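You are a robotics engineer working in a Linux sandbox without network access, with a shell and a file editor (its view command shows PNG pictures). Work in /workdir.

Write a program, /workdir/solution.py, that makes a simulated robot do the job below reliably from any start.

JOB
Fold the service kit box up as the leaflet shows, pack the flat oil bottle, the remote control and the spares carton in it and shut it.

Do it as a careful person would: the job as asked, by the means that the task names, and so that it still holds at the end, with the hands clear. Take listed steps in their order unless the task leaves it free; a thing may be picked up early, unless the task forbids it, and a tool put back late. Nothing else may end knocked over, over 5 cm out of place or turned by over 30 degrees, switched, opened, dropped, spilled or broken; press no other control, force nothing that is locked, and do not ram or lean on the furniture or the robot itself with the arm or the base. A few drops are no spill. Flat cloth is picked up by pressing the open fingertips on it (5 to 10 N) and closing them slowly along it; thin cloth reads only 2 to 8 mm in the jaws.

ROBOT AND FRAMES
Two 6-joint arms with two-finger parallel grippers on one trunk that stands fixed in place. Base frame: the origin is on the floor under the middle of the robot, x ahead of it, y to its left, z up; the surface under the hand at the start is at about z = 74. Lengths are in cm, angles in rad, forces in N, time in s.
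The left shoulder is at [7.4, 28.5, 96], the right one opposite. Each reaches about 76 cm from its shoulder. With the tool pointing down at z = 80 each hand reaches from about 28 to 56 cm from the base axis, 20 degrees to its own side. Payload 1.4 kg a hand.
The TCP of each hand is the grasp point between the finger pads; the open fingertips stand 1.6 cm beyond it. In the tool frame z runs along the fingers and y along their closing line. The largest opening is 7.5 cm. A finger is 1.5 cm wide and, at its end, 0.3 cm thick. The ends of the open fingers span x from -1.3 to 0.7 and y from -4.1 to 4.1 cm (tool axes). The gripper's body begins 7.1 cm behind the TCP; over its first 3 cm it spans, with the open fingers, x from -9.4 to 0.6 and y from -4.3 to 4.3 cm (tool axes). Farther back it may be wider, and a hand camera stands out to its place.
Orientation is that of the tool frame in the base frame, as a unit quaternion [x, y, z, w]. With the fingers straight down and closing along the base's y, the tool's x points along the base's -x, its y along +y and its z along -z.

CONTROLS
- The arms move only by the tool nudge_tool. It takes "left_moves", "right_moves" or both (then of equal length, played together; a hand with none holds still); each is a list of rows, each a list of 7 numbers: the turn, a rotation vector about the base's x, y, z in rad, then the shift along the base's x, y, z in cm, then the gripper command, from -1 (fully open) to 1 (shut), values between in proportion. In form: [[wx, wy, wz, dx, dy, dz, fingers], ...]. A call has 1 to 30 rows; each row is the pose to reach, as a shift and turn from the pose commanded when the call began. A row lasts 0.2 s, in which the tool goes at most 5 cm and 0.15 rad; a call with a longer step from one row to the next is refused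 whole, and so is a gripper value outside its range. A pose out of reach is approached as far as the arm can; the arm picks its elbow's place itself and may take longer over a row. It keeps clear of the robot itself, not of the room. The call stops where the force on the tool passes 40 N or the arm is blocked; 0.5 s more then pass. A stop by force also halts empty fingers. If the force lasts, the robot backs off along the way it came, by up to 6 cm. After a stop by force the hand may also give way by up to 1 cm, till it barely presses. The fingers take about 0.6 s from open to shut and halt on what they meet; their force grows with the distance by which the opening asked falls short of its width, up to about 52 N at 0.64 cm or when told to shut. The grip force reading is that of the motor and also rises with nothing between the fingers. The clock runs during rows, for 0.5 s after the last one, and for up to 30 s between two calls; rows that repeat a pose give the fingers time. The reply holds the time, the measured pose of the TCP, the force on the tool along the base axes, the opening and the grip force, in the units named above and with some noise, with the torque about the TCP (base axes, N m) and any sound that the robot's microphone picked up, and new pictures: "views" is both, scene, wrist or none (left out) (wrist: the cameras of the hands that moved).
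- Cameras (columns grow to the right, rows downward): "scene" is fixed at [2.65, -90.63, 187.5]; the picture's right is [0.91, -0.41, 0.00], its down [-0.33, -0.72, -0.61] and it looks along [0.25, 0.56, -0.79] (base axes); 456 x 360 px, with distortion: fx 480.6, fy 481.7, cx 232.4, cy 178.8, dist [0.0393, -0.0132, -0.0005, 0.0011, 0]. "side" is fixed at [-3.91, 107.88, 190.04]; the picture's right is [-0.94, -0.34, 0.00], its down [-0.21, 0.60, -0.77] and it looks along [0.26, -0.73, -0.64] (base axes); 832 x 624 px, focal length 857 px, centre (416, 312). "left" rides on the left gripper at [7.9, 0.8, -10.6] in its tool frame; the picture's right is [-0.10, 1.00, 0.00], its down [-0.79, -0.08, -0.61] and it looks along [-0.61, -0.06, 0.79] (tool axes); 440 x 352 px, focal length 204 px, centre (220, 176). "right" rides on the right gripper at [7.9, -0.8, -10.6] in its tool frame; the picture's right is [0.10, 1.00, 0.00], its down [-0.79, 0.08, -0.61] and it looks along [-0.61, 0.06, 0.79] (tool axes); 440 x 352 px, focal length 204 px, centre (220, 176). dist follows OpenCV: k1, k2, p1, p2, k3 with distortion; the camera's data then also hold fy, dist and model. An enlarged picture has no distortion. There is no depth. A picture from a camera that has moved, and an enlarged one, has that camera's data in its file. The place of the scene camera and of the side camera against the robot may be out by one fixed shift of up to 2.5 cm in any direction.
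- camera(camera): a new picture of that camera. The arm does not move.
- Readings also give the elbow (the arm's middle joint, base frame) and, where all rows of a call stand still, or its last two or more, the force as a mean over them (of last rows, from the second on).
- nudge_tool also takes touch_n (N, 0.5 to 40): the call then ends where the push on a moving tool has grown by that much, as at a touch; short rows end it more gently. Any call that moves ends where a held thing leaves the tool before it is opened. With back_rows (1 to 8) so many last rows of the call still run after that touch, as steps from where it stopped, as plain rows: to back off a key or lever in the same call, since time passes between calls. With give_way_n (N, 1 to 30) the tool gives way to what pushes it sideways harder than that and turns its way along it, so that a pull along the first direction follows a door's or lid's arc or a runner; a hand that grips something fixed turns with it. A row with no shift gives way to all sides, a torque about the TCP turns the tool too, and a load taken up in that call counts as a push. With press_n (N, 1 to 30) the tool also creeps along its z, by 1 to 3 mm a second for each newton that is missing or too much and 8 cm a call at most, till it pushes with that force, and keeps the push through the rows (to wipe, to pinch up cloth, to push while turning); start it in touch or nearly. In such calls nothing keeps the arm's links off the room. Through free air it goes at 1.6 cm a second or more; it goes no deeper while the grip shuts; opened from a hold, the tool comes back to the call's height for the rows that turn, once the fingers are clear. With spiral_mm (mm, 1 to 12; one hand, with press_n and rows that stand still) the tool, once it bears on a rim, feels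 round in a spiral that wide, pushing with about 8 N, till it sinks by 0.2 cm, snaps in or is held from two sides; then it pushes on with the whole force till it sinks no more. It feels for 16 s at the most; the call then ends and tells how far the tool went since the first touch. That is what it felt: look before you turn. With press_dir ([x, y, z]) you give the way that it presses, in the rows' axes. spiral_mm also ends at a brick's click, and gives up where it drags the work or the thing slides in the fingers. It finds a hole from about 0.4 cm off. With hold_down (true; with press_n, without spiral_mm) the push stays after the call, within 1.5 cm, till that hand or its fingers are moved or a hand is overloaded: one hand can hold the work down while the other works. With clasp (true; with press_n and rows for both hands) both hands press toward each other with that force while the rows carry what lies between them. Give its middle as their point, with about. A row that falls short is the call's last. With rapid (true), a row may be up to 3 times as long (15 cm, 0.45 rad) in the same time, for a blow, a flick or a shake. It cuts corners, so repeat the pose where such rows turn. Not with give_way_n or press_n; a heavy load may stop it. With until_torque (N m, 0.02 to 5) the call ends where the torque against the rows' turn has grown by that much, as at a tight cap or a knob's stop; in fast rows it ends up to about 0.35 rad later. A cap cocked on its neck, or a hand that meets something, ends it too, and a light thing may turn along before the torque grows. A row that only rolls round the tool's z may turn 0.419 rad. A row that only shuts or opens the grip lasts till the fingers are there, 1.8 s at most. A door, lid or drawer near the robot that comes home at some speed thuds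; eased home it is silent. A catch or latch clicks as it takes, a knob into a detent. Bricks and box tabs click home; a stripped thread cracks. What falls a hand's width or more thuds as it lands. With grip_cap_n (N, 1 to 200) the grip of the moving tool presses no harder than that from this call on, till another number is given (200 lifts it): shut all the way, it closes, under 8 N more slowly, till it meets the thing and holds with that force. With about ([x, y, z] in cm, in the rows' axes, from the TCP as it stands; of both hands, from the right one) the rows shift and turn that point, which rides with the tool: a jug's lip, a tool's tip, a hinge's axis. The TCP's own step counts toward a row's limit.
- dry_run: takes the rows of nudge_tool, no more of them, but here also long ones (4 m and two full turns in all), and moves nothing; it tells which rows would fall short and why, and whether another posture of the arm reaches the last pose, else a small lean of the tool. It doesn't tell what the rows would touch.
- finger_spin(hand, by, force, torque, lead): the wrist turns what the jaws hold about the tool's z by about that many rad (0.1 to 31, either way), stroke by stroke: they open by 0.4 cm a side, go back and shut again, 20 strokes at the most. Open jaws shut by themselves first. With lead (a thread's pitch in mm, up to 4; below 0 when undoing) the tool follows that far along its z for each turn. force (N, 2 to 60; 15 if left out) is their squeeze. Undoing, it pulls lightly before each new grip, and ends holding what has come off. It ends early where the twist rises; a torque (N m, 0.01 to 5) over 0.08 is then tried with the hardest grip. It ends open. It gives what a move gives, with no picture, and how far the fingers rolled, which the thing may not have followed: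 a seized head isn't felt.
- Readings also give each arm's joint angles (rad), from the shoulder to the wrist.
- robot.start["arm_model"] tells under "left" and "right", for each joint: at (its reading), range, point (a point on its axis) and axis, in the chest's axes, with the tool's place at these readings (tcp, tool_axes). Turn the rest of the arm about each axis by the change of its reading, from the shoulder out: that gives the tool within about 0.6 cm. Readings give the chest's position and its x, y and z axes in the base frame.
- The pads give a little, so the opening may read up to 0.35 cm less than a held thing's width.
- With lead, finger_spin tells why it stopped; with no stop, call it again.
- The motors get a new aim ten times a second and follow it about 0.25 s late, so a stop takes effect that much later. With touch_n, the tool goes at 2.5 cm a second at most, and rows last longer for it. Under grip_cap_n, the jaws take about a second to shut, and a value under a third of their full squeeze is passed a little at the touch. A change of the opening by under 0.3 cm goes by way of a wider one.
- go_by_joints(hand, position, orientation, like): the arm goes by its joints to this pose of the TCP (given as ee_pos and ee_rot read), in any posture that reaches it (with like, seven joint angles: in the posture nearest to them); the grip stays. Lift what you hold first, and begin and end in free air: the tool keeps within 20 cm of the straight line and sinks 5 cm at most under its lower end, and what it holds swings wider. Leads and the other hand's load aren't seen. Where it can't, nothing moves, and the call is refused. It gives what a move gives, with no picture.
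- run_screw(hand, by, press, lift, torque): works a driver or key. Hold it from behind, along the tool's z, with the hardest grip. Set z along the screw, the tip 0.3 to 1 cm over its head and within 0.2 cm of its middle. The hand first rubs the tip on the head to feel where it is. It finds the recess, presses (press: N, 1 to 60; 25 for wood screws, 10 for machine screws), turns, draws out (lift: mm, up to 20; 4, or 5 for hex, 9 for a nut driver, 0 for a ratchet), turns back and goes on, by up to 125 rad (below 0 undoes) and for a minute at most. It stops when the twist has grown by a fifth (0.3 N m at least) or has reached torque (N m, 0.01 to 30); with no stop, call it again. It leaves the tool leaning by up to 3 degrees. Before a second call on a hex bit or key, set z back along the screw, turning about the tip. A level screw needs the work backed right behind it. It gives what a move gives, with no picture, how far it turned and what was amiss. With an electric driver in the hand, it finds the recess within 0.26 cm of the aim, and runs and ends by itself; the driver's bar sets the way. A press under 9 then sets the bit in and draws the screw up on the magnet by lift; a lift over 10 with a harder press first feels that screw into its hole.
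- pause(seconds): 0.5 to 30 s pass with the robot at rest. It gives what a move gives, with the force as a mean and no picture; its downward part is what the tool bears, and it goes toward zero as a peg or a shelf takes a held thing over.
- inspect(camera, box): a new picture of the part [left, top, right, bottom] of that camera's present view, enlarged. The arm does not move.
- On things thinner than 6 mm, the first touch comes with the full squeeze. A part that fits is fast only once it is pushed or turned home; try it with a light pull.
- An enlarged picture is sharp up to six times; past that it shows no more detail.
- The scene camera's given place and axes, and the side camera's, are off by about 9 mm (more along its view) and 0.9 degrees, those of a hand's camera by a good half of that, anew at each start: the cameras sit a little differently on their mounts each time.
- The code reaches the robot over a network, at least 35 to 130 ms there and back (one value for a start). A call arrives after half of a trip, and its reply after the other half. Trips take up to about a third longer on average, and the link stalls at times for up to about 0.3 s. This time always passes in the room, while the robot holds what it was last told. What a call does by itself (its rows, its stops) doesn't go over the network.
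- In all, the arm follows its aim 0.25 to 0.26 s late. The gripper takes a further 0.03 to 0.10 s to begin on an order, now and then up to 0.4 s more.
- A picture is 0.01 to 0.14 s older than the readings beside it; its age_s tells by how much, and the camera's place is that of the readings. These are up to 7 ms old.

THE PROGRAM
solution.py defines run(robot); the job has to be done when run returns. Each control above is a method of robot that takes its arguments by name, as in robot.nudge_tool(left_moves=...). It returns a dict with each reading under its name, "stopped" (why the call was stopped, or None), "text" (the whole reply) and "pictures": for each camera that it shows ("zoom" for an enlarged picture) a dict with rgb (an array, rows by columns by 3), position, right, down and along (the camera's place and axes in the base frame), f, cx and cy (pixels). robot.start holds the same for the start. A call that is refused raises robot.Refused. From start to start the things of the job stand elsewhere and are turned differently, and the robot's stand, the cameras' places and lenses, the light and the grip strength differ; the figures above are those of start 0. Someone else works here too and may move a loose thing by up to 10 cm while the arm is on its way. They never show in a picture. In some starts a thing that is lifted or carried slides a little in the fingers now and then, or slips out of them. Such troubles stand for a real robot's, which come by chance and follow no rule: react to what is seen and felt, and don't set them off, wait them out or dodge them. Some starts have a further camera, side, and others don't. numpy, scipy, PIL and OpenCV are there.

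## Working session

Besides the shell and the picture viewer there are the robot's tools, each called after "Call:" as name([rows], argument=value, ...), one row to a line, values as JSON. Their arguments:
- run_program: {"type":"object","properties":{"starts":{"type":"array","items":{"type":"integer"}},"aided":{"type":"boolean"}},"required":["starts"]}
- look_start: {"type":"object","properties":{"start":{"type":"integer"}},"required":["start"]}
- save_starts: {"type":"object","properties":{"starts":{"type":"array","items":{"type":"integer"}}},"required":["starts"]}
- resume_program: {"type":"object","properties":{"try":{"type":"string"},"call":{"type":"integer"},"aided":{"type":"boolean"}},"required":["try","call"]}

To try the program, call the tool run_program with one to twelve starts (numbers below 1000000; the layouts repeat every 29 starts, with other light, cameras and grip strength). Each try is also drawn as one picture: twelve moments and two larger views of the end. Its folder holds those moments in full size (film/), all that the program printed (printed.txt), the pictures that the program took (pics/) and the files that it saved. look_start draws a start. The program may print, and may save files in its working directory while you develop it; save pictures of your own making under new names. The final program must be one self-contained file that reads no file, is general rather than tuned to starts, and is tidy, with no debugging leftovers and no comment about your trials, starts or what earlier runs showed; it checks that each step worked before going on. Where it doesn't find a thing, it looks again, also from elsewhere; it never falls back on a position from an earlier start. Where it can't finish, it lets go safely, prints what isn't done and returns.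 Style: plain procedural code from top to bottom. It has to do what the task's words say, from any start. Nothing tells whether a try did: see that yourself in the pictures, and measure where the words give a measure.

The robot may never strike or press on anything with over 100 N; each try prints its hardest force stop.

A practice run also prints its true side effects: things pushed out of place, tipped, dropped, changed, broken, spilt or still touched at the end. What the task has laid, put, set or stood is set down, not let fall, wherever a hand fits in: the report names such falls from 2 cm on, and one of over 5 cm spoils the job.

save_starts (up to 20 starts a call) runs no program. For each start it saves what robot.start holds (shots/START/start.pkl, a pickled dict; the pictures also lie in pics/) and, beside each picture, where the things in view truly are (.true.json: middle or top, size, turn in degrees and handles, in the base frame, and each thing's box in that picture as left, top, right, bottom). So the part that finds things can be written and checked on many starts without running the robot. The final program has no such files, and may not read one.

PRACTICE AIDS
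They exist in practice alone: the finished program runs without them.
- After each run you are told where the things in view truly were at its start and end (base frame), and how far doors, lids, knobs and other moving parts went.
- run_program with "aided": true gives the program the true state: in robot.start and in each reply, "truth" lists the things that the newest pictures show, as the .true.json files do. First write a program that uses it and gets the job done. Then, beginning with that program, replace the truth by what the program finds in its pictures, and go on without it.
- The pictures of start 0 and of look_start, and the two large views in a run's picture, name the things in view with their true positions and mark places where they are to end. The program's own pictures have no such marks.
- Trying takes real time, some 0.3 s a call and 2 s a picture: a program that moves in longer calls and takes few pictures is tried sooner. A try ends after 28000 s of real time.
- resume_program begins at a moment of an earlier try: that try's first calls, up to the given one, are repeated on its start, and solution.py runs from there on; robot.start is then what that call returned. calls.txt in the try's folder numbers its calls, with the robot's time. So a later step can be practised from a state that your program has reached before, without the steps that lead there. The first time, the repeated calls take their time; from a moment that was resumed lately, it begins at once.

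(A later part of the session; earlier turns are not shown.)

View /workdir/tmp/a.png

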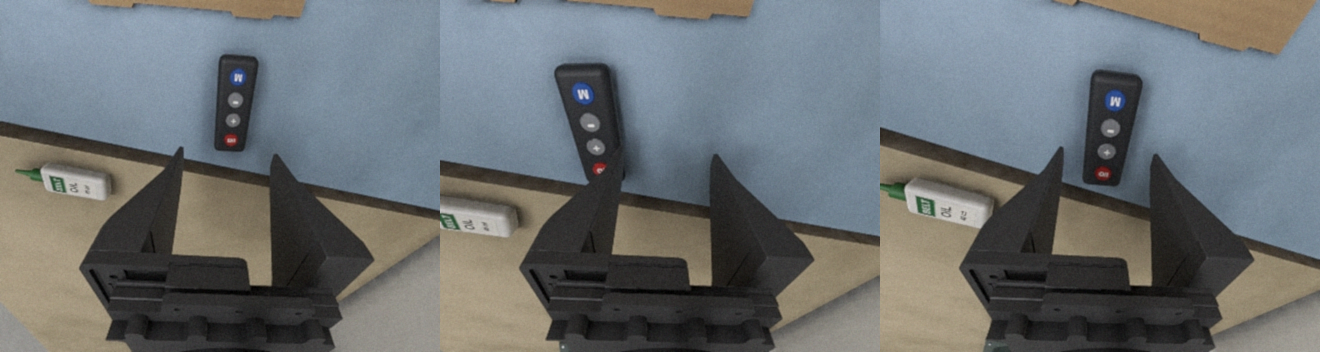

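Call:
run_program(starts=[2,8,12,13,14,15,16,17,18,20,23,25], aided=true)

```text
start 2: the program ran to its end; ended at 1751 s after 714 calls; force stops 2, the hardest at 40 N; side effects: none; picture: runs/066_start2/film.png
truly, at the start (base frame, cm): service kit box middle [40.8, -7.7, 74.1], turned -23.0 degrees; flat oil bottle middle [50.7, -31.5, 75.0], turned -105.0 degrees; service kit box inside top [40.9, -7.6, 74.3], turned -23.0 degrees; remote control middle [65.4, -14.6, 74.8], turned 118.0 degrees; spares carton middle [32.8, 39.2, 75.0], turned -15.0 degrees; service kit box wall top middle [35.7, -20.0, 74.1], turned to 0.0 degrees (shut 90.0, open 0.0); service kit box front wall middle [36.8, -17.5, 74.1], turned to 0.0 degrees (shut 90.0, open 0.0); service kit box inner wall middle [34.7, -22.5, 74.1], turned to 0.0 degrees (shut 90.0, open 0.0); service kit box left front ear middle [25.1, -12.8, 74.1], turned to 0.0 degrees (shut 90.0, open 0.0); service kit box right front ear middle [48.3, -22.5, 74.1], turned to 0.0 degrees (shut 90.0, open 0.0); service kit box left side middle [29.2, -2.9, 74.1], turned to 0.0 degrees (shut 90.0, open 0.0); service kit box right side middle [52.4, -12.6, 74.1], turned to 0.0 degrees (shut 90.0, open 0.0); service kit box left back ear middle [33.3, 6.8, 74.1], turned to 0.0 degrees (shut 90.0, open 0.0); service kit box left lid wing middle [38.3, 16.0, 74.1], turned to 0.0 degrees (shut 90.0, open 0.0); service kit box back wall middle [44.9, 2.0, 74.1], turned to -0.0 degrees (shut 90.0, open 0.0); service kit box right back ear middle [56.5, -2.9, 74.1], turned to 0.0 degrees (shut 90.0, open 0.0)
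truly, at the end (base frame, cm): service kit box middle [38.1, -12.9, 74.1], turned 0.0 degrees; remote control middle [44.0, -13.1, 75.1], turned -180.0 degrees; spares carton middle [38.5, -9.6, 75.3], turned 179.0 degrees; service kit box wall top middle [38.1, -20.7, 79.0], turned to 79.7 degrees (shut 90.0, open 0.0); service kit box front wall middle [38.1, -21.1, 76.6], turned to 89.5 degrees (shut 90.0, open 0.0); service kit box inner wall middle [38.1, -20.3, 76.7], turned to 99.3 degrees (shut 90.0, open 0.0); service kit box left front ear middle [30.8, -20.7, 76.6], turned to 89.6 degrees (shut 90.0, open 0.0); service kit box lid flap middle [38.1, -19.9, 77.0], turned to 87.1 degrees (shut 90.0, open 0.0); service kit box lid middle [38.1, -12.2, 79.0], turned to 92.5 degrees (shut 90.0, open 0.0); red lead middle [31.0, 56.7, 74.3]; service kit box left lid wing middle [28.5, -12.5, 77.1], turned to 95.2 degrees (shut 90.0, open 0.0); service kit box left side middle [27.9, -12.9, 76.6], turned to 89.4 degrees (shut 90.0, open 0.0); service kit box right lid wing middle [47.5, -12.5, 77.1], turned to 98.9 degrees (shut 90.0, open 0.0); service kit box right side middle [48.2, -12.9, 76.6], turned to 89.4 degrees (shut 90.0, open 0.0); service kit box left back ear middle [30.6, -5.0, 76.6], turned to 89.5 degrees (shut 90.0, open 0.0); service kit box back wall middle [38.0, -4.6, 76.6], turned to 87.4 degrees (shut 90.0, open 0.0)
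truly, parts that move: service kit box wall top turns from 90 (shut) to 0 (open) degrees: 0 at the start, -0.1 to 98.1 on the way, 79.7 at the end; service kit box front wall turns from 90 (shut) to 0 (open) degrees: 0 at the start, -5 to 90.6 on the way, 89.5 at the end; service kit box inner wall turns from 90 (shut) to 0 (open) degrees: 0 at the start, 0 to 110.4 on the way, 99.3 at the end; service kit box left front ear turns from 90 (shut) to 0 (open) degrees: 0 at the start, -24.5 to 151 on the way, 89.6 at the end; service kit box right front ear turns from 90 (shut) to 0 (open) degrees: 0 at the start, -27.9 to 147 on the way, 89.6 at the end; service kit box left side turns from 90 (shut) to 0 (open) degrees: 0 at the start, 0 to 144.9 on the way, 89.4 at the end; service kit box right side turns from 90 (shut) to 0 (open) degrees: 0 at the start, 0 to 146.6 on the way, 89.4 at the end; service kit box left back ear turns from 90 (shut) to 0 (open) degrees: 0 at the start, -24.4 to 152.4 on the way, 89.5 at the end
Trying again, because the remote control is out of reach.
The box is folded, packed and shut.

start 8: the program ran to its end; ended at 1450 s after 552 calls; force stops 0; side effects: none; picture: runs/066_start8/film.png
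truly, at the start (base frame, cm): service kit box middle [46.2, -12.2, 74.1], turned 16.0 degrees; flat oil bottle middle [32.3, -36.2, 75.0], turned -27.0 degrees; service kit box inside top [46.2, -12.0, 74.3], turned 16.0 degrees; remote control middle [57.0, -36.5, 74.8], turned 95.0 degrees; spares carton middle [37.7, 32.2, 75.0], turned -124.0 degrees; service kit box left front ear middle [37.0, -25.9, 74.1], turned to -0.0 degrees (shut 90.0, open 0.0); service kit box left lid wing middle [29.5, 4.9, 74.1], turned to 0.0 degrees (shut 90.0, open 0.0); service kit box left back ear middle [31.3, -5.4, 74.1], turned to 0.0 degrees (shut 90.0, open 0.0); service kit box left side middle [34.1, -15.6, 74.1], turned to 0.0 degrees (shut 90.0, open 0.0); service kit box lid middle [40.7, 7.7, 74.1], turned to 0.0 degrees (shut 90.0, open 0.0); service kit box front wall middle [49.1, -22.4, 74.1], turned to -0.0 degrees (shut 90.0, open 0.0); service kit box wall top middle [49.8, -25.0, 74.1], turned to -0.0 degrees (shut 90.0, open 0.0); service kit box back wall middle [43.4, -2.0, 74.1], turned to -0.0 degrees (shut 90.0, open 0.0); service kit box inner wall middle [50.5, -27.6, 74.1], turned to -0.0 degrees (shut 90.0, open 0.0); service kit box lid flap middle [38.1, 16.9, 74.1], turned to 0.0 degrees (shut 90.0, open 0.0); service kit box right lid wing middle [51.7, 11.1, 74.1], turned to 0.0 degrees (shut 90.0, open 0.0)
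truly, at the end (base frame, cm): service kit box middle [37.9, -6.6, 74.1], turned -5.0 degrees; flat oil bottle middle [32.3, -36.2, 75.0], turned -27.0 degrees; service kit box inside top [37.9, -6.5, 74.3], turned -5.0 degrees; remote control middle [57.0, -36.5, 74.8], turned 95.0 degrees; spares carton middle [37.7, 32.2, 75.0], turned -124.0 degrees; service kit box lid flap middle [40.2, 20.3, 83.6], turned to 60.0 degrees (shut 90.0, open 0.0); service kit box wall top middle [37.3, -14.5, 79.0], turned to 80.2 degrees (shut 90.0, open 0.0); service kit box lid middle [39.5, 13.0, 78.8], turned to -0.2 degrees (shut 90.0, open 0.0); service kit box front wall middle [37.2, -14.8, 76.6], turned to 89.5 degrees (shut 90.0, open 0.0); service kit box inner wall middle [37.3, -14.1, 76.7], turned to 98.8 degrees (shut 90.0, open 0.0); service kit box right lid wing middle [48.9, 11.8, 80.6], turned to 99.0 degrees (shut 90.0, open 0.0); service kit box left lid wing middle [30.0, 13.4, 80.6], turned to 95.8 degrees (shut 90.0, open 0.0); service kit box left front ear middle [30.0, -13.9, 76.6], turned to 89.6 degrees (shut 90.0, open 0.0); service kit box right front ear middle [44.5, -15.1, 76.6], turned to 89.6 degrees (shut 90.0, open 0.0); service kit box left side middle [27.8, -5.8, 76.6], turned to 89.5 degrees (shut 90.0, open 0.0); service kit box right side middle [48.0, -7.5, 76.6], turned to 89.7 degrees (shut 90.0, open 0.0)
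truly, parts that move: service kit box left front ear turns from 90 (shut) to 0 (open) degrees: -0 at the start, -27.9 to 150.4 on the way, 89.6 at the end; service kit box left lid wing turns from 90 (shut) to 0 (open) degrees: 0 at the start, 0 to 160 on the way, 95.8 at the end; service kit box left back ear turns from 90 (shut) to 0 (open) degrees: 0 at the start, -27.9 to 155.3 on the way, 90.3 at the end; service kit box left side turns from 90 (shut) to 0 (open) degrees: 0 at the start, 0 to 146.6 on the way, 89.5 at the end; service kit box lid turns from 90 (shut) to 0 (open) degrees: 0 at the start, -0.6 to 12.2 on the way, -0.2 at the end; service kit box front wall turns from 90 (shut) to 0 (open) degrees: -0 at the start, -0.2 to 90.6 on the way, 89.5 at the end; service kit box wall top turns from 90 (shut) to 0 (open) degrees: -0 at the start, -0 to 98.1 on the way, 80.2 at the end; service kit box back wall turns from 90 (shut) to 0 (open) degrees: -0 at the start, -0.4 to 51.2 on the way, 22.1 at the end
Trying again, because the oil bottle is not where it was.
Trying again, because the oil bottle is not where it was.
Trying again, because the oil bottle is not where it was.
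Trying again, because the oil bottle is not where it was.
Stopped because pack oil bottle did not work. Not done: packing it, shutting it.

start 12: the program ran to its end; ended at 1432 s after 574 calls; force stops 3, the hardest at 40 N; side effects: none; picture: runs/066_start12/film.png
truly, at the start (base frame, cm): service kit box middle [39.0, -18.0, 74.1], turned -34.0 degrees; flat oil bottle middle [25.2, -40.1, 75.0], turned 148.0 degrees; service kit box inside top [39.1, -17.9, 74.3], turned -34.0 degrees; remote control middle [58.5, -38.9, 74.8], turned -55.0 degrees; spares carton middle [56.5, 19.2, 75.0], turned 0.0 degrees; service kit box left back ear middle [34.5, -2.3, 74.1], turned to 0.0 degrees (shut 90.0, open 0.0); service kit box left side middle [28.6, -11.0, 74.1], turned to 0.0 degrees (shut 90.0, open 0.0); service kit box left lid wing middle [41.2, 5.8, 74.1], turned to 0.0 degrees (shut 90.0, open 0.0); service kit box inner wall middle [30.0, -31.3, 74.1], turned to -0.0 degrees (shut 90.0, open 0.0); service kit box back wall middle [44.9, -9.3, 74.1], turned to -0.0 degrees (shut 90.0, open 0.0); service kit box left front ear middle [22.5, -19.9, 74.1], turned to -0.0 degrees (shut 90.0, open 0.0); service kit box wall top middle [31.5, -29.1, 74.1], turned to -0.0 degrees (shut 90.0, open 0.0); service kit box front wall middle [33.0, -26.8, 74.1], turned to -0.0 degrees (shut 90.0, open 0.0); service kit box lid middle [50.5, -1.0, 74.1], turned to 0.0 degrees (shut 90.0, open 0.0); service kit box right front ear middle [43.3, -34.0, 74.1], turned to -0.0 degrees (shut 90.0, open 0.0); service kit box lid flap middle [55.9, 7.0, 74.1], turned to 0.0 degrees (shut 90.0, open 0.0)
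truly, at the end (base frame, cm): service kit box middle [37.9, -12.1, 74.1], turned -2.0 degrees; flat oil bottle middle [32.1, -12.5, 75.3], turned 2.0 degrees; service kit box inside top [37.9, -11.9, 74.3], turned -2.0 degrees; remote control middle [43.3, -12.4, 75.1], turned -4.0 degrees; spares carton middle [38.0, -8.3, 75.3], turned -2.0 degrees; red lead middle [26.0, 41.7, 74.3]; service kit box wall top middle [37.6, -19.9, 79.0], turned to 79.3 degrees (shut 90.0, open 0.0); service kit box front wall middle [37.6, -20.3, 76.6], turned to 89.5 degrees (shut 90.0, open 0.0); service kit box inner wall middle [37.6, -19.6, 76.7], turned to 99.7 degrees (shut 90.0, open 0.0); service kit box left front ear middle [30.4, -19.7, 76.6], turned to 89.6 degrees (shut 90.0, open 0.0); brown lead middle [35.0, 51.2, 74.3]; service kit box lid flap middle [37.7, -19.1, 76.6], turned to 85.7 degrees (shut 90.0, open 0.0); red plug middle [28.4, 52.3, 74.6], turned 0.0 degrees; service kit box right front ear middle [44.9, -20.1, 76.6], turned to 89.6 degrees (shut 90.0, open 0.0); red plug middle [23.6, 52.3, 74.6], turned 0.0 degrees; service kit box lid middle [37.9, -11.4, 78.7], turned to 94.1 degrees (shut 90.0, open 0.0)
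truly, parts that move: service kit box left back ear turns from 90 (shut) to 0 (open) degrees: 0 at the start, -33 to 154.9 on the way, 89.4 at the end; service kit box left side turns from 90 (shut) to 0 (open) degrees: 0 at the start, 0 to 148.1 on the way, 89.5 at the end; service kit box left lid wing turns from 90 (shut) to 0 (open) degrees: 0 at the start, 0 to 155.5 on the way, 92.8 at the end; service kit box inner wall turns from 90 (shut) to 0 (open) degrees: -0 at the start, -0 to 111.4 on the way, 99.7 at the end; service kit box back wall turns from 90 (shut) to 0 (open) degrees: -0 at the start, -0.3 to 90.5 on the way, 87.5 at the end; service kit box left front ear turns from 90 (shut) to 0 (open) degrees: -0 at the start, -33.1 to 153 on the way, 89.6 at the end; service kit box wall top turns from 90 (shut) to 0 (open) degrees: -0 at the start, -0 to 98.3 on the way, 79.3 at the end; service kit box front wall turns from 90 (shut) to 0 (open) degrees: -0 at the start, -0.1 to 90.6 on the way, 89.5 at the end
Trying again, because a finger came down on the oil bottle.
The box is folded, packed and shut.

start 13: the program ran to its end; ended at 1475 s after 568 calls; force stops 0; side effects: none; picture: runs/066_start13/film.png
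truly, at the start (base frame, cm): service kit box middle [41.3, -12.5, 74.1], turned 5.0 degrees; flat oil bottle middle [47.3, -35.9, 75.0], turned -123.0 degrees; service kit box inside top [41.3, -12.3, 74.3], turned 5.0 degrees; remote control middle [70.9, -25.4, 74.8], turned 51.0 degrees; spares carton middle [64.3, 30.0, 75.0], turned -40.0 degrees; service kit box left lid wing middle [28.0, 7.4, 74.1], turned to 0.0 degrees (shut 90.0, open 0.0); service kit box lid middle [39.5, 8.1, 74.1], turned to 0.0 degrees (shut 90.0, open 0.0); service kit box lid flap middle [38.6, 17.7, 74.1], turned to 0.0 degrees (shut 90.0, open 0.0); service kit box left back ear middle [27.9, -3.1, 74.1], turned to 0.0 degrees (shut 90.0, open 0.0); service kit box back wall middle [40.4, -1.9, 74.1], turned to -0.0 degrees (shut 90.0, open 0.0); service kit box left side middle [28.8, -13.6, 74.1], turned to 0.0 degrees (shut 90.0, open 0.0); service kit box right lid wing middle [51.0, 9.4, 74.1], turned to 0.0 degrees (shut 90.0, open 0.0); service kit box left front ear middle [29.8, -24.3, 74.1], turned to -0.0 degrees (shut 90.0, open 0.0); service kit box right back ear middle [52.9, -0.9, 74.1], turned to 0.0 degrees (shut 90.0, open 0.0); service kit box front wall middle [42.3, -23.0, 74.1], turned to -0.0 degrees (shut 90.0, open 0.0); service kit box wall top middle [42.5, -25.7, 74.1], turned to -0.0 degrees (shut 90.0, open 0.0)
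truly, at the end (base frame, cm): service kit box middle [40.5, -8.5, 74.1], turned -3.0 degrees; flat oil bottle middle [34.6, -8.7, 75.3], turned -3.0 degrees; service kit box inside top [40.5, -8.3, 74.3], turned -3.0 degrees; remote control middle [46.3, -9.1, 75.1], turned 178.0 degrees; spares carton middle [40.8, -5.1, 75.3], turned 178.0 degrees; red lead middle [36.0, 46.7, 74.3]; service kit box wall top middle [40.0, -16.3, 79.0], turned to 79.5 degrees (shut 90.0, open 0.0); service kit box left front ear middle [32.8, -15.9, 76.6], turned to 89.6 degrees (shut 90.0, open 0.0); service kit box front wall middle [40.0, -16.7, 76.6], turned to 89.5 degrees (shut 90.0, open 0.0); service kit box inner wall middle [40.1, -15.9, 76.7], turned to 99.5 degrees (shut 90.0, open 0.0); service kit box lid flap middle [40.1, -15.5, 76.8], turned to 86.6 degrees (shut 90.0, open 0.0); red plug middle [33.6, 57.3, 74.6], turned 0.0 degrees; red plug middle [38.4, 57.3, 74.6], turned 0.0 degrees; service kit box right front ear middle [47.3, -16.7, 76.6], turned to 89.6 degrees (shut 90.0, open 0.0); service kit box lid middle [40.5, -7.8, 78.9], turned to 93.1 degrees (shut 90.0, open 0.0); service kit box left side middle [30.3, -7.9, 76.6], turned to 89.3 degrees (shut 90.0, open 0.0)
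truly, parts that move: service kit box left lid wing turns from 90 (shut) to 0 (open) degrees: 0 at the start, 0 to 159.4 on the way, 95.4 at the end; service kit box lid turns from 90 (shut) to 0 (open) degrees: 0 at the start, -0.4 to 93.1 on the way, 93.1 at the end; service kit box lid flap turns from 90 (shut) to 0 (open) degrees: 0 at the start, 0 to 122.3 on the way, 86.6 at the end; service kit box left back ear turns from 90 (shut) to 0 (open) degrees: 0 at the start, -27.9 to 153.9 on the way, 89.4 at the end; service kit box back wall turns from 90 (shut) to 0 (open) degrees: -0 at the start, -0.3 to 90.5 on the way, 87.5 at the end; service kit box left side turns from 90 (shut) to 0 (open) degrees: 0 at the start, 0 to 146.7 on the way, 89.3 at the end; service kit box right lid wing turns from 90 (shut) to 0 (open) degrees: 0 at the start, 0 to 163.3 on the way, 97.5 at the end; service kit box left front ear turns from 90 (shut) to 0 (open) degrees: -0 at the start, -27.9 to 148.8 on the way, 89.6 at the end
The box is folded, packed and shut.

start 14: the program ran to its end; ended at 1477 s after 597 calls; force stops 0; side effects: none; picture: runs/066_start14/film.png
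truly, at the start (base frame, cm): service kit box middle [47.6, -1.7, 74.1], turned -3.0 degrees; flat oil bottle middle [28.5, -24.2, 75.0], turned 167.0 degrees; service kit box inside top [47.6, -1.5, 74.3], turned -3.0 degrees; remote control middle [38.6, -27.3, 74.8], turned 150.0 degrees; spares carton middle [34.5, 36.1, 75.0], turned 168.0 degrees; service kit box left back ear middle [35.7, 9.6, 74.1], turned to 0.0 degrees (shut 90.0, open 0.0); service kit box left lid wing middle [37.3, 19.9, 74.1], turned to 0.0 degrees (shut 90.0, open 0.0); service kit box left front ear middle [34.5, -11.7, 74.1], turned to -0.0 degrees (shut 90.0, open 0.0); service kit box left side middle [35.1, -1.0, 74.1], turned to 0.0 degrees (shut 90.0, open 0.0); service kit box inner wall middle [46.7, -17.6, 74.1], turned to 0.0 degrees (shut 90.0, open 0.0); service kit box wall top middle [46.9, -15.0, 74.1], turned to -0.0 degrees (shut 90.0, open 0.0); service kit box front wall middle [47.0, -12.2, 74.1], turned to -0.0 degrees (shut 90.0, open 0.0); service kit box back wall middle [48.2, 8.9, 74.1], turned to -0.0 degrees (shut 90.0, open 0.0); service kit box lid middle [48.8, 18.9, 74.1], turned to 0.0 degrees (shut 90.0, open 0.0); service kit box lid flap middle [49.3, 28.5, 74.1], turned to 0.0 degrees (shut 90.0, open 0.0); service kit box right front ear middle [59.5, -13.1, 74.1], turned to -0.0 degrees (shut 90.0, open 0.0)
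truly, at the end (base frame, cm): service kit box middle [39.9, -12.9, 74.1], turned 4.0 degrees; flat oil bottle middle [33.8, -13.8, 75.3], turned -176.0 degrees; remote control middle [45.7, -13.0, 75.1], turned -176.0 degrees; spares carton middle [39.4, -9.2, 75.3], turned 4.0 degrees; service kit box wall top middle [40.5, -20.7, 79.0], turned to 79.8 degrees (shut 90.0, open 0.0); service kit box left front ear middle [33.3, -21.2, 76.6], turned to 89.6 degrees (shut 90.0, open 0.0); service kit box front wall middle [40.5, -21.0, 76.6], turned to 89.5 degrees (shut 90.0, open 0.0); service kit box lid flap middle [40.5, -19.9, 77.3], turned to 87.9 degrees (shut 90.0, open 0.0); service kit box inner wall middle [40.5, -20.3, 76.7], turned to 99.2 degrees (shut 90.0, open 0.0); service kit box lid middle [39.9, -12.2, 79.1], turned to 91.6 degrees (shut 90.0, open 0.0); red lead middle [31.0, 56.7, 74.3]; service kit box left lid wing middle [30.5, -13.2, 77.3], turned to 99.3 degrees (shut 90.0, open 0.0); service kit box left side middle [29.8, -13.6, 76.6], turned to 89.2 degrees (shut 90.0, open 0.0); service kit box right lid wing middle [49.4, -11.8, 77.3], turned to 95.4 degrees (shut 90.0, open 0.0); service kit box right side middle [50.1, -12.1, 76.6], turned to 89.6 degrees (shut 90.0, open 0.0); service kit box left back ear middle [31.9, -5.6, 76.6], turned to 89.4 degrees (shut 90.0, open 0.0)
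truly, parts that move: service kit box left back ear turns from 90 (shut) to 0 (open) degrees: 0 at the start, -30.1 to 153.5 on the way, 89.4 at the end; service kit box left lid wing turns from 90 (shut) to 0 (open) degrees: 0 at the start, 0 to 166.6 on the way, 99.3 at the end; service kit box left front ear turns from 90 (shut) to 0 (open) degrees: -0 at the start, -30.1 to 149.6 on the way, 89.6 at the end; service kit box left side turns from 90 (shut) to 0 (open) degrees: 0 at the start, 0 to 147.2 on the way, 89.2 at the end; service kit box inner wall turns from 90 (shut) to 0 (open) degrees: 0 at the start, -0.6 to 110.4 on the way, 99.2 at the end; service kit box wall top turns from 90 (shut) to 0 (open) degrees: -0 at the start, -0.3 to 97.9 on the way, 79.8 at the end; service kit box front wall turns from 90 (shut) to 0 (open) degrees: -0 at the start, -0.2 to 90.6 on the way, 89.5 at the end; service kit box back wall turns from 90 (shut) to 0 (open) degrees: -0 at the start, -0.5 to 90.5 on the way, 87.3 at the end
Trying again, because the left hand lost its touch.
The box is folded, packed and shut.

start 15: the program ran to its end; ended at 1696 s after 690 calls; force stops 0; side effects: none; picture: runs/066_start15/film.png
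truly, at the start (base frame, cm): service kit box middle [47.0, -3.3, 74.1], turned 10.0 degrees; flat oil bottle middle [45.6, -27.3, 75.0], turned 63.0 degrees; service kit box inside top [46.9, -3.1, 74.3], turned 10.0 degrees; remote control middle [63.9, -25.0, 74.8], turned -162.0 degrees; spares carton middle [72.3, 28.3, 75.0], turned -117.0 degrees; service kit box left front ear middle [36.5, -16.1, 74.1], turned to -0.0 degrees (shut 90.0, open 0.0); service kit box left back ear middle [32.8, 4.8, 74.1], turned to 0.0 degrees (shut 90.0, open 0.0); service kit box left lid wing middle [31.9, 15.2, 74.1], turned to 0.0 degrees (shut 90.0, open 0.0); service kit box left side middle [34.6, -5.5, 74.1], turned to 0.0 degrees (shut 90.0, open 0.0); service kit box inner wall middle [49.8, -19.1, 74.1], turned to -0.0 degrees (shut 90.0, open 0.0); service kit box wall top middle [49.3, -16.4, 74.1], turned to -0.0 degrees (shut 90.0, open 0.0); service kit box front wall middle [48.8, -13.7, 74.1], turned to -0.0 degrees (shut 90.0, open 0.0); service kit box back wall middle [45.1, 7.1, 74.1], turned to -0.0 degrees (shut 90.0, open 0.0); service kit box lid middle [43.3, 17.0, 74.1], turned to -0.0 degrees (shut 90.0, open 0.0); service kit box lid flap middle [41.6, 26.4, 74.1], turned to 0.0 degrees (shut 90.0, open 0.0); service kit box right front ear middle [61.2, -11.7, 74.1], turned to -0.0 degrees (shut 90.0, open 0.0)
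truly, at the end (base frame, cm): service kit box middle [43.1, -11.6, 74.1], turned 0.0 degrees; flat oil bottle middle [37.5, -12.2, 75.3], turned -180.0 degrees; service kit box inside top [43.1, -11.4, 74.3], turned 0.0 degrees; remote control middle [48.8, -11.9, 75.1], turned 0.0 degrees; spares carton middle [43.3, -8.4, 75.3], turned 180.0 degrees; service kit box wall top middle [43.2, -19.5, 79.0], turned to 80.7 degrees (shut 90.0, open 0.0); service kit box left front ear middle [36.0, -19.5, 76.6], turned to 89.6 degrees (shut 90.0, open 0.0); service kit box front wall middle [43.2, -19.8, 76.6], turned to 89.5 degrees (shut 90.0, open 0.0); service kit box inner wall middle [43.2, -19.1, 76.7], turned to 98.4 degrees (shut 90.0, open 0.0); service kit box lid flap middle [43.2, -18.6, 76.6], turned to 85.8 degrees (shut 90.0, open 0.0); service kit box right front ear middle [50.4, -19.4, 76.6], turned to 89.6 degrees (shut 90.0, open 0.0); red lead middle [41.0, 56.7, 74.3]; service kit box left side middle [33.0, -11.7, 76.6], turned to 89.7 degrees (shut 90.0, open 0.0); service kit box left lid wing middle [33.4, -11.2, 76.9], turned to 90.4 degrees (shut 90.0, open 0.0); service kit box lid middle [43.1, -10.9, 78.7], turned to 94.0 degrees (shut 90.0, open 0.0); service kit box right lid wing middle [52.4, -11.1, 76.9], turned to 103.0 degrees (shut 90.0, open 0.0)
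truly, parts that move: service kit box left front ear turns from 90 (shut) to 0 (open) degrees: -0 at the start, -30.4 to 148.9 on the way, 89.6 at the end; service kit box left back ear turns from 90 (shut) to 0 (open) degrees: 0 at the start, -30.3 to 149.9 on the way, 89.4 at the end; service kit box left lid wing turns from 90 (shut) to 0 (open) degrees: 0 at the start, 0 to 151.6 on the way, 90.4 at the end; service kit box left side turns from 90 (shut) to 0 (open) degrees: 0 at the start, 0 to 147.3 on the way, 89.7 at the end; service kit box inner wall turns from 90 (shut) to 0 (open) degrees: -0 at the start, -0 to 111.5 on the way, 98.4 at the end; service kit box wall top turns from 90 (shut) to 0 (open) degrees: -0 at the start, -0 to 98.1 on the way, 80.7 at the end; service kit box front wall turns from 90 (shut) to 0 (open) degrees: -0 at the start, -0.2 to 90.7 on the way, 89.5 at the end; service kit box back wall turns from 90 (shut) to 0 (open) degrees: -0 at the start, -1.2 to 90.5 on the way, 87.5 at the end
Trying again, because the remote control is not where it was.
Trying again, because the remote control is out of reach.
Trying again, because the two hands cannot reach the work together.
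Trying again, because the remote control is out of reach.
The box is folded, packed and shut.

start 16: the program ran to its end; ended at 1428 s after 545 calls; force stops 0; side effects: none; picture: runs/066_start16/film.png
truly, at the start (base frame, cm): service kit box middle [49.7, -14.3, 74.1], turned 5.0 degrees; flat oil bottle middle [41.7, -41.0, 75.0], turned 180.0 degrees; service kit box inside top [49.7, -14.1, 74.3], turned 5.0 degrees; remote control middle [53.2, -39.0, 74.8], turned 79.0 degrees; spares carton middle [49.3, 28.2, 75.0], turned -173.0 degrees; service kit box left lid wing middle [36.2, 5.5, 74.1], turned to 0.0 degrees (shut 90.0, open 0.0); service kit box left back ear middle [36.2, -5.0, 74.1], turned to 0.0 degrees (shut 90.0, open 0.0); service kit box left side middle [37.2, -15.5, 74.1], turned to 0.0 degrees (shut 90.0, open 0.0); service kit box lid middle [47.7, 6.3, 74.1], turned to 0.0 degrees (shut 90.0, open 0.0); service kit box back wall middle [48.7, -3.7, 74.1], turned to -0.0 degrees (shut 90.0, open 0.0); service kit box lid flap middle [46.8, 15.8, 74.1], turned to 0.0 degrees (shut 90.0, open 0.0); service kit box left front ear middle [38.2, -26.2, 74.1], turned to -0.0 degrees (shut 90.0, open 0.0); service kit box right lid wing middle [59.2, 7.7, 74.1], turned to 0.0 degrees (shut 90.0, open 0.0); service kit box right back ear middle [61.2, -2.6, 74.1], turned to 0.0 degrees (shut 90.0, open 0.0); service kit box front wall middle [50.7, -24.8, 74.1], turned to -0.0 degrees (shut 90.0, open 0.0); service kit box wall top middle [50.9, -27.5, 74.1], turned to -0.0 degrees (shut 90.0, open 0.0)
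truly, at the end (base frame, cm): service kit box middle [40.6, -9.6, 74.1], turned -2.0 degrees; flat oil bottle middle [34.5, -9.9, 75.3], turned -2.0 degrees; service kit box inside top [40.6, -9.5, 74.3], turned -2.0 degrees; remote control middle [46.3, -10.4, 75.1], turned 177.0 degrees; spares carton middle [40.7, -5.7, 75.3], turned 178.0 degrees; red lead middle [36.0, 41.7, 74.3]; red plug middle [33.6, 52.3, 74.6], turned 0.0 degrees; service kit box wall top middle [40.2, -17.5, 79.0], turned to 80.0 degrees (shut 90.0, open 0.0); red plug middle [38.4, 52.3, 74.6], turned 0.0 degrees; service kit box left front ear middle [33.0, -17.2, 76.6], turned to 89.6 degrees (shut 90.0, open 0.0); service kit box front wall middle [40.2, -17.8, 76.6], turned to 89.5 degrees (shut 90.0, open 0.0); service kit box inner wall middle [40.3, -17.1, 76.7], turned to 99.0 degrees (shut 90.0, open 0.0); brown lead middle [45.0, 51.2, 74.3]; service kit box lid flap middle [40.3, -16.7, 76.7], turned to 86.2 degrees (shut 90.0, open 0.0); service kit box right front ear middle [47.5, -17.8, 76.6], turned to 89.6 degrees (shut 90.0, open 0.0); service kit box lid middle [40.6, -8.9, 78.8], turned to 93.6 degrees (shut 90.0, open 0.0)
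truly, parts that move: service kit box left lid wing turns from 90 (shut) to 0 (open) degrees: 0 at the start, 0 to 156 on the way, 92.3 at the end; service kit box left back ear turns from 90 (shut) to 0 (open) degrees: 0 at the start, -28.3 to 154.1 on the way, 89.5 at the end; service kit box left side turns from 90 (shut) to 0 (open) degrees: 0 at the start, 0 to 146.8 on the way, 89.4 at the end; service kit box lid turns from 90 (shut) to 0 (open) degrees: 0 at the start, -0.4 to 93.6 on the way, 93.6 at the end; service kit box back wall turns from 90 (shut) to 0 (open) degrees: -0 at the start, -0.4 to 90.5 on the way, 87.5 at the end; service kit box lid flap turns from 90 (shut) to 0 (open) degrees: 0 at the start, 0 to 121.7 on the way, 86.2 at the end; service kit box left front ear turns from 90 (shut) to 0 (open) degrees: -0 at the start, -28.4 to 152.1 on the way, 89.6 at the end; service kit box right lid wing turns from 90 (shut) to 0 (open) degrees: 0 at the start, 0 to 162 on the way, 96.3 at the end
The box is folded, packed and shut.

start 17: the program ran to its end; ended at 1528 s after 597 calls; force stops 0; side effects: none; picture: runs/066_start17/film.png
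truly, at the start (base frame, cm): service kit box middle [45.3, -8.2, 74.1], turned -7.0 degrees; flat oil bottle middle [37.4, -34.8, 75.0], turned -87.0 degrees; service kit box inside top [45.4, -8.1, 74.3], turned -7.0 degrees; remote control middle [60.0, -34.1, 74.8], turned 91.0 degrees; spares carton middle [36.9, 25.2, 75.0], turned -63.0 degrees; service kit box left back ear middle [34.1, 3.7, 74.1], turned to 0.0 degrees (shut 90.0, open 0.0); service kit box left side middle [32.9, -6.8, 74.1], turned to 0.0 degrees (shut 90.0, open 0.0); service kit box left front ear middle [31.6, -17.4, 74.1], turned to -0.0 degrees (shut 90.0, open 0.0); service kit box left lid wing middle [36.3, 13.9, 74.1], turned to 0.0 degrees (shut 90.0, open 0.0); service kit box inner wall middle [43.4, -24.1, 74.1], turned to 0.0 degrees (shut 90.0, open 0.0); service kit box wall top middle [43.8, -21.5, 74.1], turned to -0.0 degrees (shut 90.0, open 0.0); service kit box back wall middle [46.6, 2.3, 74.1], turned to -0.0 degrees (shut 90.0, open 0.0); service kit box front wall middle [44.1, -18.7, 74.1], turned to -0.0 degrees (shut 90.0, open 0.0); service kit box lid middle [47.8, 12.3, 74.1], turned to 0.0 degrees (shut 90.0, open 0.0); service kit box lid flap middle [48.9, 21.8, 74.1], turned to 0.0 degrees (shut 90.0, open 0.0); service kit box right front ear middle [56.5, -20.4, 74.1], turned to -0.0 degrees (shut 90.0, open 0.0)
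truly, at the end (base frame, cm): service kit box middle [40.5, -9.6, 74.1], turned 0.0 degrees; service kit box inside top [40.5, -9.4, 74.3], turned 0.0 degrees; remote control middle [46.0, -9.8, 75.1], turned 177.0 degrees; spares carton middle [40.5, -5.9, 75.3], turned 180.0 degrees; service kit box wall top middle [40.4, -17.4, 79.0], turned to 81.9 degrees (shut 90.0, open 0.0); service kit box left front ear middle [33.2, -17.4, 76.6], turned to 89.6 degrees (shut 90.0, open 0.0); service kit box front wall middle [40.4, -17.8, 76.6], turned to 89.5 degrees (shut 90.0, open 0.0); service kit box inner wall middle [40.4, -17.1, 76.7], turned to 97.2 degrees (shut 90.0, open 0.0); service kit box lid flap middle [40.4, -16.6, 76.8], turned to 86.4 degrees (shut 90.0, open 0.0); service kit box right front ear middle [47.7, -17.5, 76.6], turned to 89.6 degrees (shut 90.0, open 0.0); service kit box lid middle [40.5, -8.9, 78.8], turned to 93.3 degrees (shut 90.0, open 0.0); service kit box left side middle [30.3, -9.5, 76.6], turned to 89.4 degrees (shut 90.0, open 0.0); service kit box left lid wing middle [31.0, -9.1, 77.0], turned to 96.0 degrees (shut 90.0, open 0.0); service kit box right lid wing middle [49.8, -9.2, 77.0], turned to 101.0 degrees (shut 90.0, open 0.0); service kit box right side middle [50.6, -9.7, 76.6], turned to 89.7 degrees (shut 90.0, open 0.0); service kit box left back ear middle [33.0, -1.7, 76.6], turned to 89.4 degrees (shut 90.0, open 0.0)
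truly, parts that move: service kit box left back ear turns from 90 (shut) to 0 (open) degrees: 0 at the start, -27.4 to 152 on the way, 89.4 at the end; service kit box left side turns from 90 (shut) to 0 (open) degrees: 0 at the start, 0 to 146 on the way, 89.4 at the end; service kit box left front ear turns from 90 (shut) to 0 (open) degrees: -0 at the start, -27.4 to 151.2 on the way, 89.6 at the end; service kit box left lid wing turns from 90 (shut) to 0 (open) degrees: 0 at the start, 0 to 162.2 on the way, 96 at the end; service kit box inner wall turns from 90 (shut) to 0 (open) degrees: 0 at the start, 0 to 110.4 on the way, 97.2 at the end; service kit box wall top turns from 90 (shut) to 0 (open) degrees: -0 at the start, -0 to 97.8 on the way, 81.9 at the end; service kit box back wall turns from 90 (shut) to 0 (open) degrees: -0 at the start, -0.2 to 90.5 on the way, 87.5 at the end; service kit box front wall turns from 90 (shut) to 0 (open) degrees: -0 at the start, -0.1 to 90.6 on the way, 89.5 at the end
The box is folded, packed and shut.

start 18: the program ran to its end; ended at 1515 s after 603 calls; force stops 0; side effects: none; picture: runs/066_start18/film.png
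truly, at the start (base frame, cm): service kit box middle [47.5, -9.7, 74.1], turned 22.0 degrees; flat oil bottle middle [41.0, -34.3, 75.0], turned -98.0 degrees; service kit box inside top [47.5, -9.5, 74.3], turned 22.0 degrees; remote control middle [65.9, -32.5, 74.8], turned 118.0 degrees; spares carton middle [60.0, 38.2, 75.0], turned -22.0 degrees; service kit box left lid wing middle [29.1, 5.6, 74.1], turned to 0.0 degrees (shut 90.0, open 0.0); service kit box left back ear middle [32.0, -4.5, 74.1], turned to 0.0 degrees (shut 90.0, open 0.0); service kit box lid middle [40.0, 9.5, 74.1], turned to -0.0 degrees (shut 90.0, open 0.0); service kit box lid flap middle [36.5, 18.5, 74.1], turned to 0.0 degrees (shut 90.0, open 0.0); service kit box left front ear middle [39.8, -24.3, 74.1], turned to -0.0 degrees (shut 90.0, open 0.0); service kit box back wall middle [43.7, 0.2, 74.1], turned to -0.0 degrees (shut 90.0, open 0.0); service kit box left side middle [35.8, -14.3, 74.1], turned to 0.0 degrees (shut 90.0, open 0.0); service kit box right lid wing middle [50.6, 14.0, 74.1], turned to 0.0 degrees (shut 90.0, open 0.0); service kit box front wall middle [51.4, -19.5, 74.1], turned to -0.0 degrees (shut 90.0, open 0.0); service kit box wall top middle [52.4, -22.1, 74.1], turned to -0.0 degrees (shut 90.0, open 0.0); service kit box inner wall middle [53.4, -24.6, 74.1], turned to -0.0 degrees (shut 90.0, open 0.0)
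truly, at the end (base frame, cm): service kit box middle [38.9, -13.0, 74.1], turned 0.0 degrees; flat oil bottle middle [33.1, -13.3, 75.3], turned -2.0 degrees; service kit box inside top [38.9, -12.8, 74.3], turned 0.0 degrees; remote control middle [44.9, -13.1, 75.1], turned -179.0 degrees; spares carton middle [39.0, -9.2, 75.3], turned -180.0 degrees; service kit box wall top middle [38.9, -20.8, 79.0], turned to 80.4 degrees (shut 90.0, open 0.0); service kit box front wall middle [38.9, -21.1, 76.6], turned to 89.5 degrees (shut 90.0, open 0.0); service kit box left front ear middle [31.6, -20.8, 76.6], turned to 89.6 degrees (shut 90.0, open 0.0); service kit box inner wall middle [38.9, -20.4, 76.7], turned to 98.7 degrees (shut 90.0, open 0.0); service kit box lid flap middle [38.9, -20.0, 76.7], turned to 86.0 degrees (shut 90.0, open 0.0); red lead middle [36.0, 51.7, 74.3]; service kit box right front ear middle [46.1, -20.8, 76.6], turned to 89.6 degrees (shut 90.0, open 0.0); service kit box lid middle [38.9, -12.2, 78.8], turned to 93.7 degrees (shut 90.0, open 0.0); service kit box left lid wing middle [29.3, -12.5, 76.9], turned to 93.1 degrees (shut 90.0, open 0.0); service kit box left side middle [28.8, -12.9, 76.6], turned to 89.7 degrees (shut 90.0, open 0.0); service kit box right lid wing middle [48.5, -12.6, 76.9], turned to 94.7 degrees (shut 90.0, open 0.0)
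truly, parts that move: service kit box left lid wing turns from 90 (shut) to 0 (open) degrees: 0 at the start, 0 to 155.9 on the way, 93.1 at the end; service kit box left back ear turns from 90 (shut) to 0 (open) degrees: 0 at the start, -28.5 to 151.9 on the way, 89.4 at the end; service kit box lid turns from 90 (shut) to 0 (open) degrees: -0 at the start, -0.2 to 93.7 on the way, 93.7 at the end; service kit box lid flap turns from 90 (shut) to 0 (open) degrees: 0 at the start, 0 to 124 on the way, 86 at the end; service kit box left front ear turns from 90 (shut) to 0 (open) degrees: -0 at the start, -28.6 to 151.8 on the way, 89.6 at the end; service kit box back wall turns from 90 (shut) to 0 (open) degrees: -0 at the start, -0.3 to 90.5 on the way, 87.5 at the end; service kit box left side turns from 90 (shut) to 0 (open) degrees: 0 at the start, 0 to 146.9 on the way, 89.7 at the end; service kit box right lid wing turns from 90 (shut) to 0 (open) degrees: 0 at the start, 0 to 158.9 on the way, 94.7 at the end
Trying again, because the spares carton is out of reach.
Trying again, because a finger came down on the spares carton.
The box is folded, packed and shut.

start 20: the program ran to its end; ended at 1352 s after 539 calls; force stops 1, the hardest at 40 N; side effects: none; picture: runs/066_start20/film.png
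truly, at the start (base frame, cm): service kit box middle [43.0, -7.5, 74.1], turned 20.0 degrees; flat oil bottle middle [37.0, -33.1, 75.0], turned 134.0 degrees; service kit box inside top [43.0, -7.4, 74.3], turned 20.0 degrees; remote control middle [64.7, -29.6, 74.8], turned -19.0 degrees; spares carton middle [41.6, 41.1, 75.0], turned -154.0 degrees; service kit box left lid wing middle [25.0, 8.1, 74.1], turned to 0.0 degrees (shut 90.0, open 0.0); service kit box left back ear middle [27.6, -2.0, 74.1], turned to 0.0 degrees (shut 90.0, open 0.0); service kit box lid middle [35.9, 11.8, 74.1], turned to 0.0 degrees (shut 90.0, open 0.0); service kit box left side middle [31.2, -11.9, 74.1], turned to 0.0 degrees (shut 90.0, open 0.0); service kit box back wall middle [39.4, 2.4, 74.1], turned to -0.0 degrees (shut 90.0, open 0.0); service kit box left front ear middle [34.9, -22.0, 74.1], turned to -0.0 degrees (shut 90.0, open 0.0); service kit box lid flap middle [32.6, 20.8, 74.1], turned to 0.0 degrees (shut 90.0, open 0.0); service kit box front wall middle [46.7, -17.5, 74.1], turned to -0.0 degrees (shut 90.0, open 0.0); service kit box wall top middle [47.6, -20.0, 74.1], turned to -0.0 degrees (shut 90.0, open 0.0); service kit box right lid wing middle [46.6, 16.1, 74.1], turned to 0.0 degrees (shut 90.0, open 0.0); service kit box inner wall middle [48.5, -22.6, 74.1], turned to -0.0 degrees (shut 90.0, open 0.0)
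truly, at the end (base frame, cm): service kit box middle [36.4, -12.6, 74.1], turned -1.0 degrees; flat oil bottle middle [30.2, -13.4, 75.3], turned 179.0 degrees; service kit box inside top [36.4, -12.5, 74.3], turned -1.0 degrees; remote control middle [64.7, -29.6, 74.8], turned -19.0 degrees; spares carton middle [41.6, 41.1, 75.0], turned -154.0 degrees; service kit box lid flap middle [36.8, 14.6, 83.5], turned to 58.9 degrees (shut 90.0, open 0.0); service kit box wall top middle [36.3, -20.5, 79.0], turned to 79.5 degrees (shut 90.0, open 0.0); service kit box lid middle [36.7, 7.1, 78.7], turned to -0.2 degrees (shut 90.0, open 0.0); service kit box right lid wing middle [46.2, 6.6, 80.6], turned to 96.9 degrees (shut 90.0, open 0.0); service kit box left lid wing middle [27.1, 6.9, 80.6], turned to 93.2 degrees (shut 90.0, open 0.0); service kit box front wall middle [36.3, -20.8, 76.6], turned to 89.5 degrees (shut 90.0, open 0.0); service kit box inner wall middle [36.3, -20.1, 76.7], turned to 99.5 degrees (shut 90.0, open 0.0); service kit box right front ear middle [43.5, -20.6, 76.6], turned to 89.6 degrees (shut 90.0, open 0.0); service kit box left front ear middle [29.0, -20.4, 76.5], turned to 89.6 degrees (shut 90.0, open 0.0); service kit box right side middle [46.6, -12.8, 76.6], turned to 88.7 degrees (shut 90.0, open 0.0); service kit box left side middle [26.2, -12.5, 76.6], turned to 90.0 degrees (shut 90.0, open 0.0)
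truly, parts that move: service kit box left lid wing turns from 90 (shut) to 0 (open) degrees: 0 at the start, 0 to 155.9 on the way, 93.2 at the end; service kit box left back ear turns from 90 (shut) to 0 (open) degrees: 0 at the start, -23.7 to 151.6 on the way, 88.9 at the end; service kit box lid turns from 90 (shut) to 0 (open) degrees: 0 at the start, -0.3 to 12.3 on the way, -0.2 at the end; service kit box left side turns from 90 (shut) to 0 (open) degrees: 0 at the start, 0 to 144.7 on the way, 90 at the end; service kit box back wall turns from 90 (shut) to 0 (open) degrees: -0 at the start, -0.2 to 22 on the way, 21.7 at the end; service kit box left front ear turns from 90 (shut) to 0 (open) degrees: -0 at the start, -23.8 to 150 on the way, 89.6 at the end; service kit box lid flap turns from 90 (shut) to 0 (open) degrees: 0 at the start, 0 to 125.7 on the way, 58.9 at the end; service kit box front wall turns from 90 (shut) to 0 (open) degrees: -0 at the start, -0.2 to 90.6 on the way, 89.5 at the end
Trying again, because the remote control is not where it was.
Trying again, because the remote control is not where it was.
Trying again, because the remote control is not where it was.
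Trying again, because the remote control is not where it was.
Stopped because pack remote control did not work. Not done: packing it, shutting it.

start 23: the program ran to its end; ended at 1612 s after 645 calls; force stops 1, the hardest at 40 N; side effects: none; picture: runs/066_start23/film.png
truly, at the start (base frame, cm): service kit box middle [38.4, -16.5, 74.1], turned -4.0 degrees; flat oil bottle middle [30.4, -47.3, 75.0], turned 116.0 degrees; service kit box inside top [38.4, -16.4, 74.3], turned -4.0 degrees; remote control middle [46.7, -41.6, 74.8], turned -79.0 degrees; spares carton middle [46.7, 23.0, 75.0], turned -159.0 degrees; service kit box left back ear middle [26.5, -5.2, 74.1], turned to 0.0 degrees (shut 90.0, open 0.0); service kit box left lid wing middle [28.2, 5.1, 74.1], turned to 0.0 degrees (shut 90.0, open 0.0); service kit box left front ear middle [25.1, -26.4, 74.1], turned to -0.0 degrees (shut 90.0, open 0.0); service kit box inner wall middle [37.3, -32.5, 74.1], turned to 0.0 degrees (shut 90.0, open 0.0); service kit box wall top middle [37.5, -29.8, 74.1], turned to -0.0 degrees (shut 90.0, open 0.0); service kit box front wall middle [37.7, -27.1, 74.1], turned to -0.0 degrees (shut 90.0, open 0.0); service kit box back wall middle [39.1, -6.0, 74.1], turned to -0.0 degrees (shut 90.0, open 0.0); service kit box lid middle [39.7, 4.0, 74.1], turned to 0.0 degrees (shut 90.0, open 0.0); service kit box left side middle [25.8, -15.7, 74.1], turned to 0.0 degrees (shut 90.0, open 0.0); service kit box lid flap middle [40.4, 13.6, 74.1], turned to 0.0 degrees (shut 90.0, open 0.0); service kit box right front ear middle [50.2, -28.1, 74.1], turned to -0.0 degrees (shut 90.0, open 0.0)
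truly, at the end (base frame, cm): service kit box middle [35.2, -10.6, 74.1], turned -6.0 degrees; flat oil bottle middle [29.1, -10.5, 75.3], turned 173.0 degrees; service kit box inside top [35.2, -10.4, 74.3], turned -6.0 degrees; remote control middle [40.8, -11.2, 75.1], turned -7.0 degrees; spares carton middle [35.6, -6.9, 75.3], turned 174.0 degrees; red lead middle [26.0, 36.7, 74.3]; brown lead middle [35.0, 46.2, 74.3]; red plug middle [28.4, 47.3, 74.6], turned 0.0 degrees; service kit box wall top middle [34.4, -18.4, 79.0], turned to 86.0 degrees (shut 90.0, open 0.0); service kit box front wall middle [34.4, -18.7, 76.6], turned to 89.4 degrees (shut 90.0, open 0.0); red plug middle [23.6, 47.3, 74.6], turned 0.0 degrees; service kit box inner wall middle [34.5, -18.0, 76.6], turned to 93.1 degrees (shut 90.0, open 0.0); service kit box lid flap middle [34.5, -17.6, 76.9], turned to 86.6 degrees (shut 90.0, open 0.0); service kit box right front ear middle [41.6, -19.1, 76.6], turned to 89.6 degrees (shut 90.0, open 0.0); service kit box left front ear middle [27.2, -17.6, 76.6], turned to 89.6 degrees (shut 90.0, open 0.0); brown plug middle [32.6, 56.8, 74.6], turned 0.0 degrees
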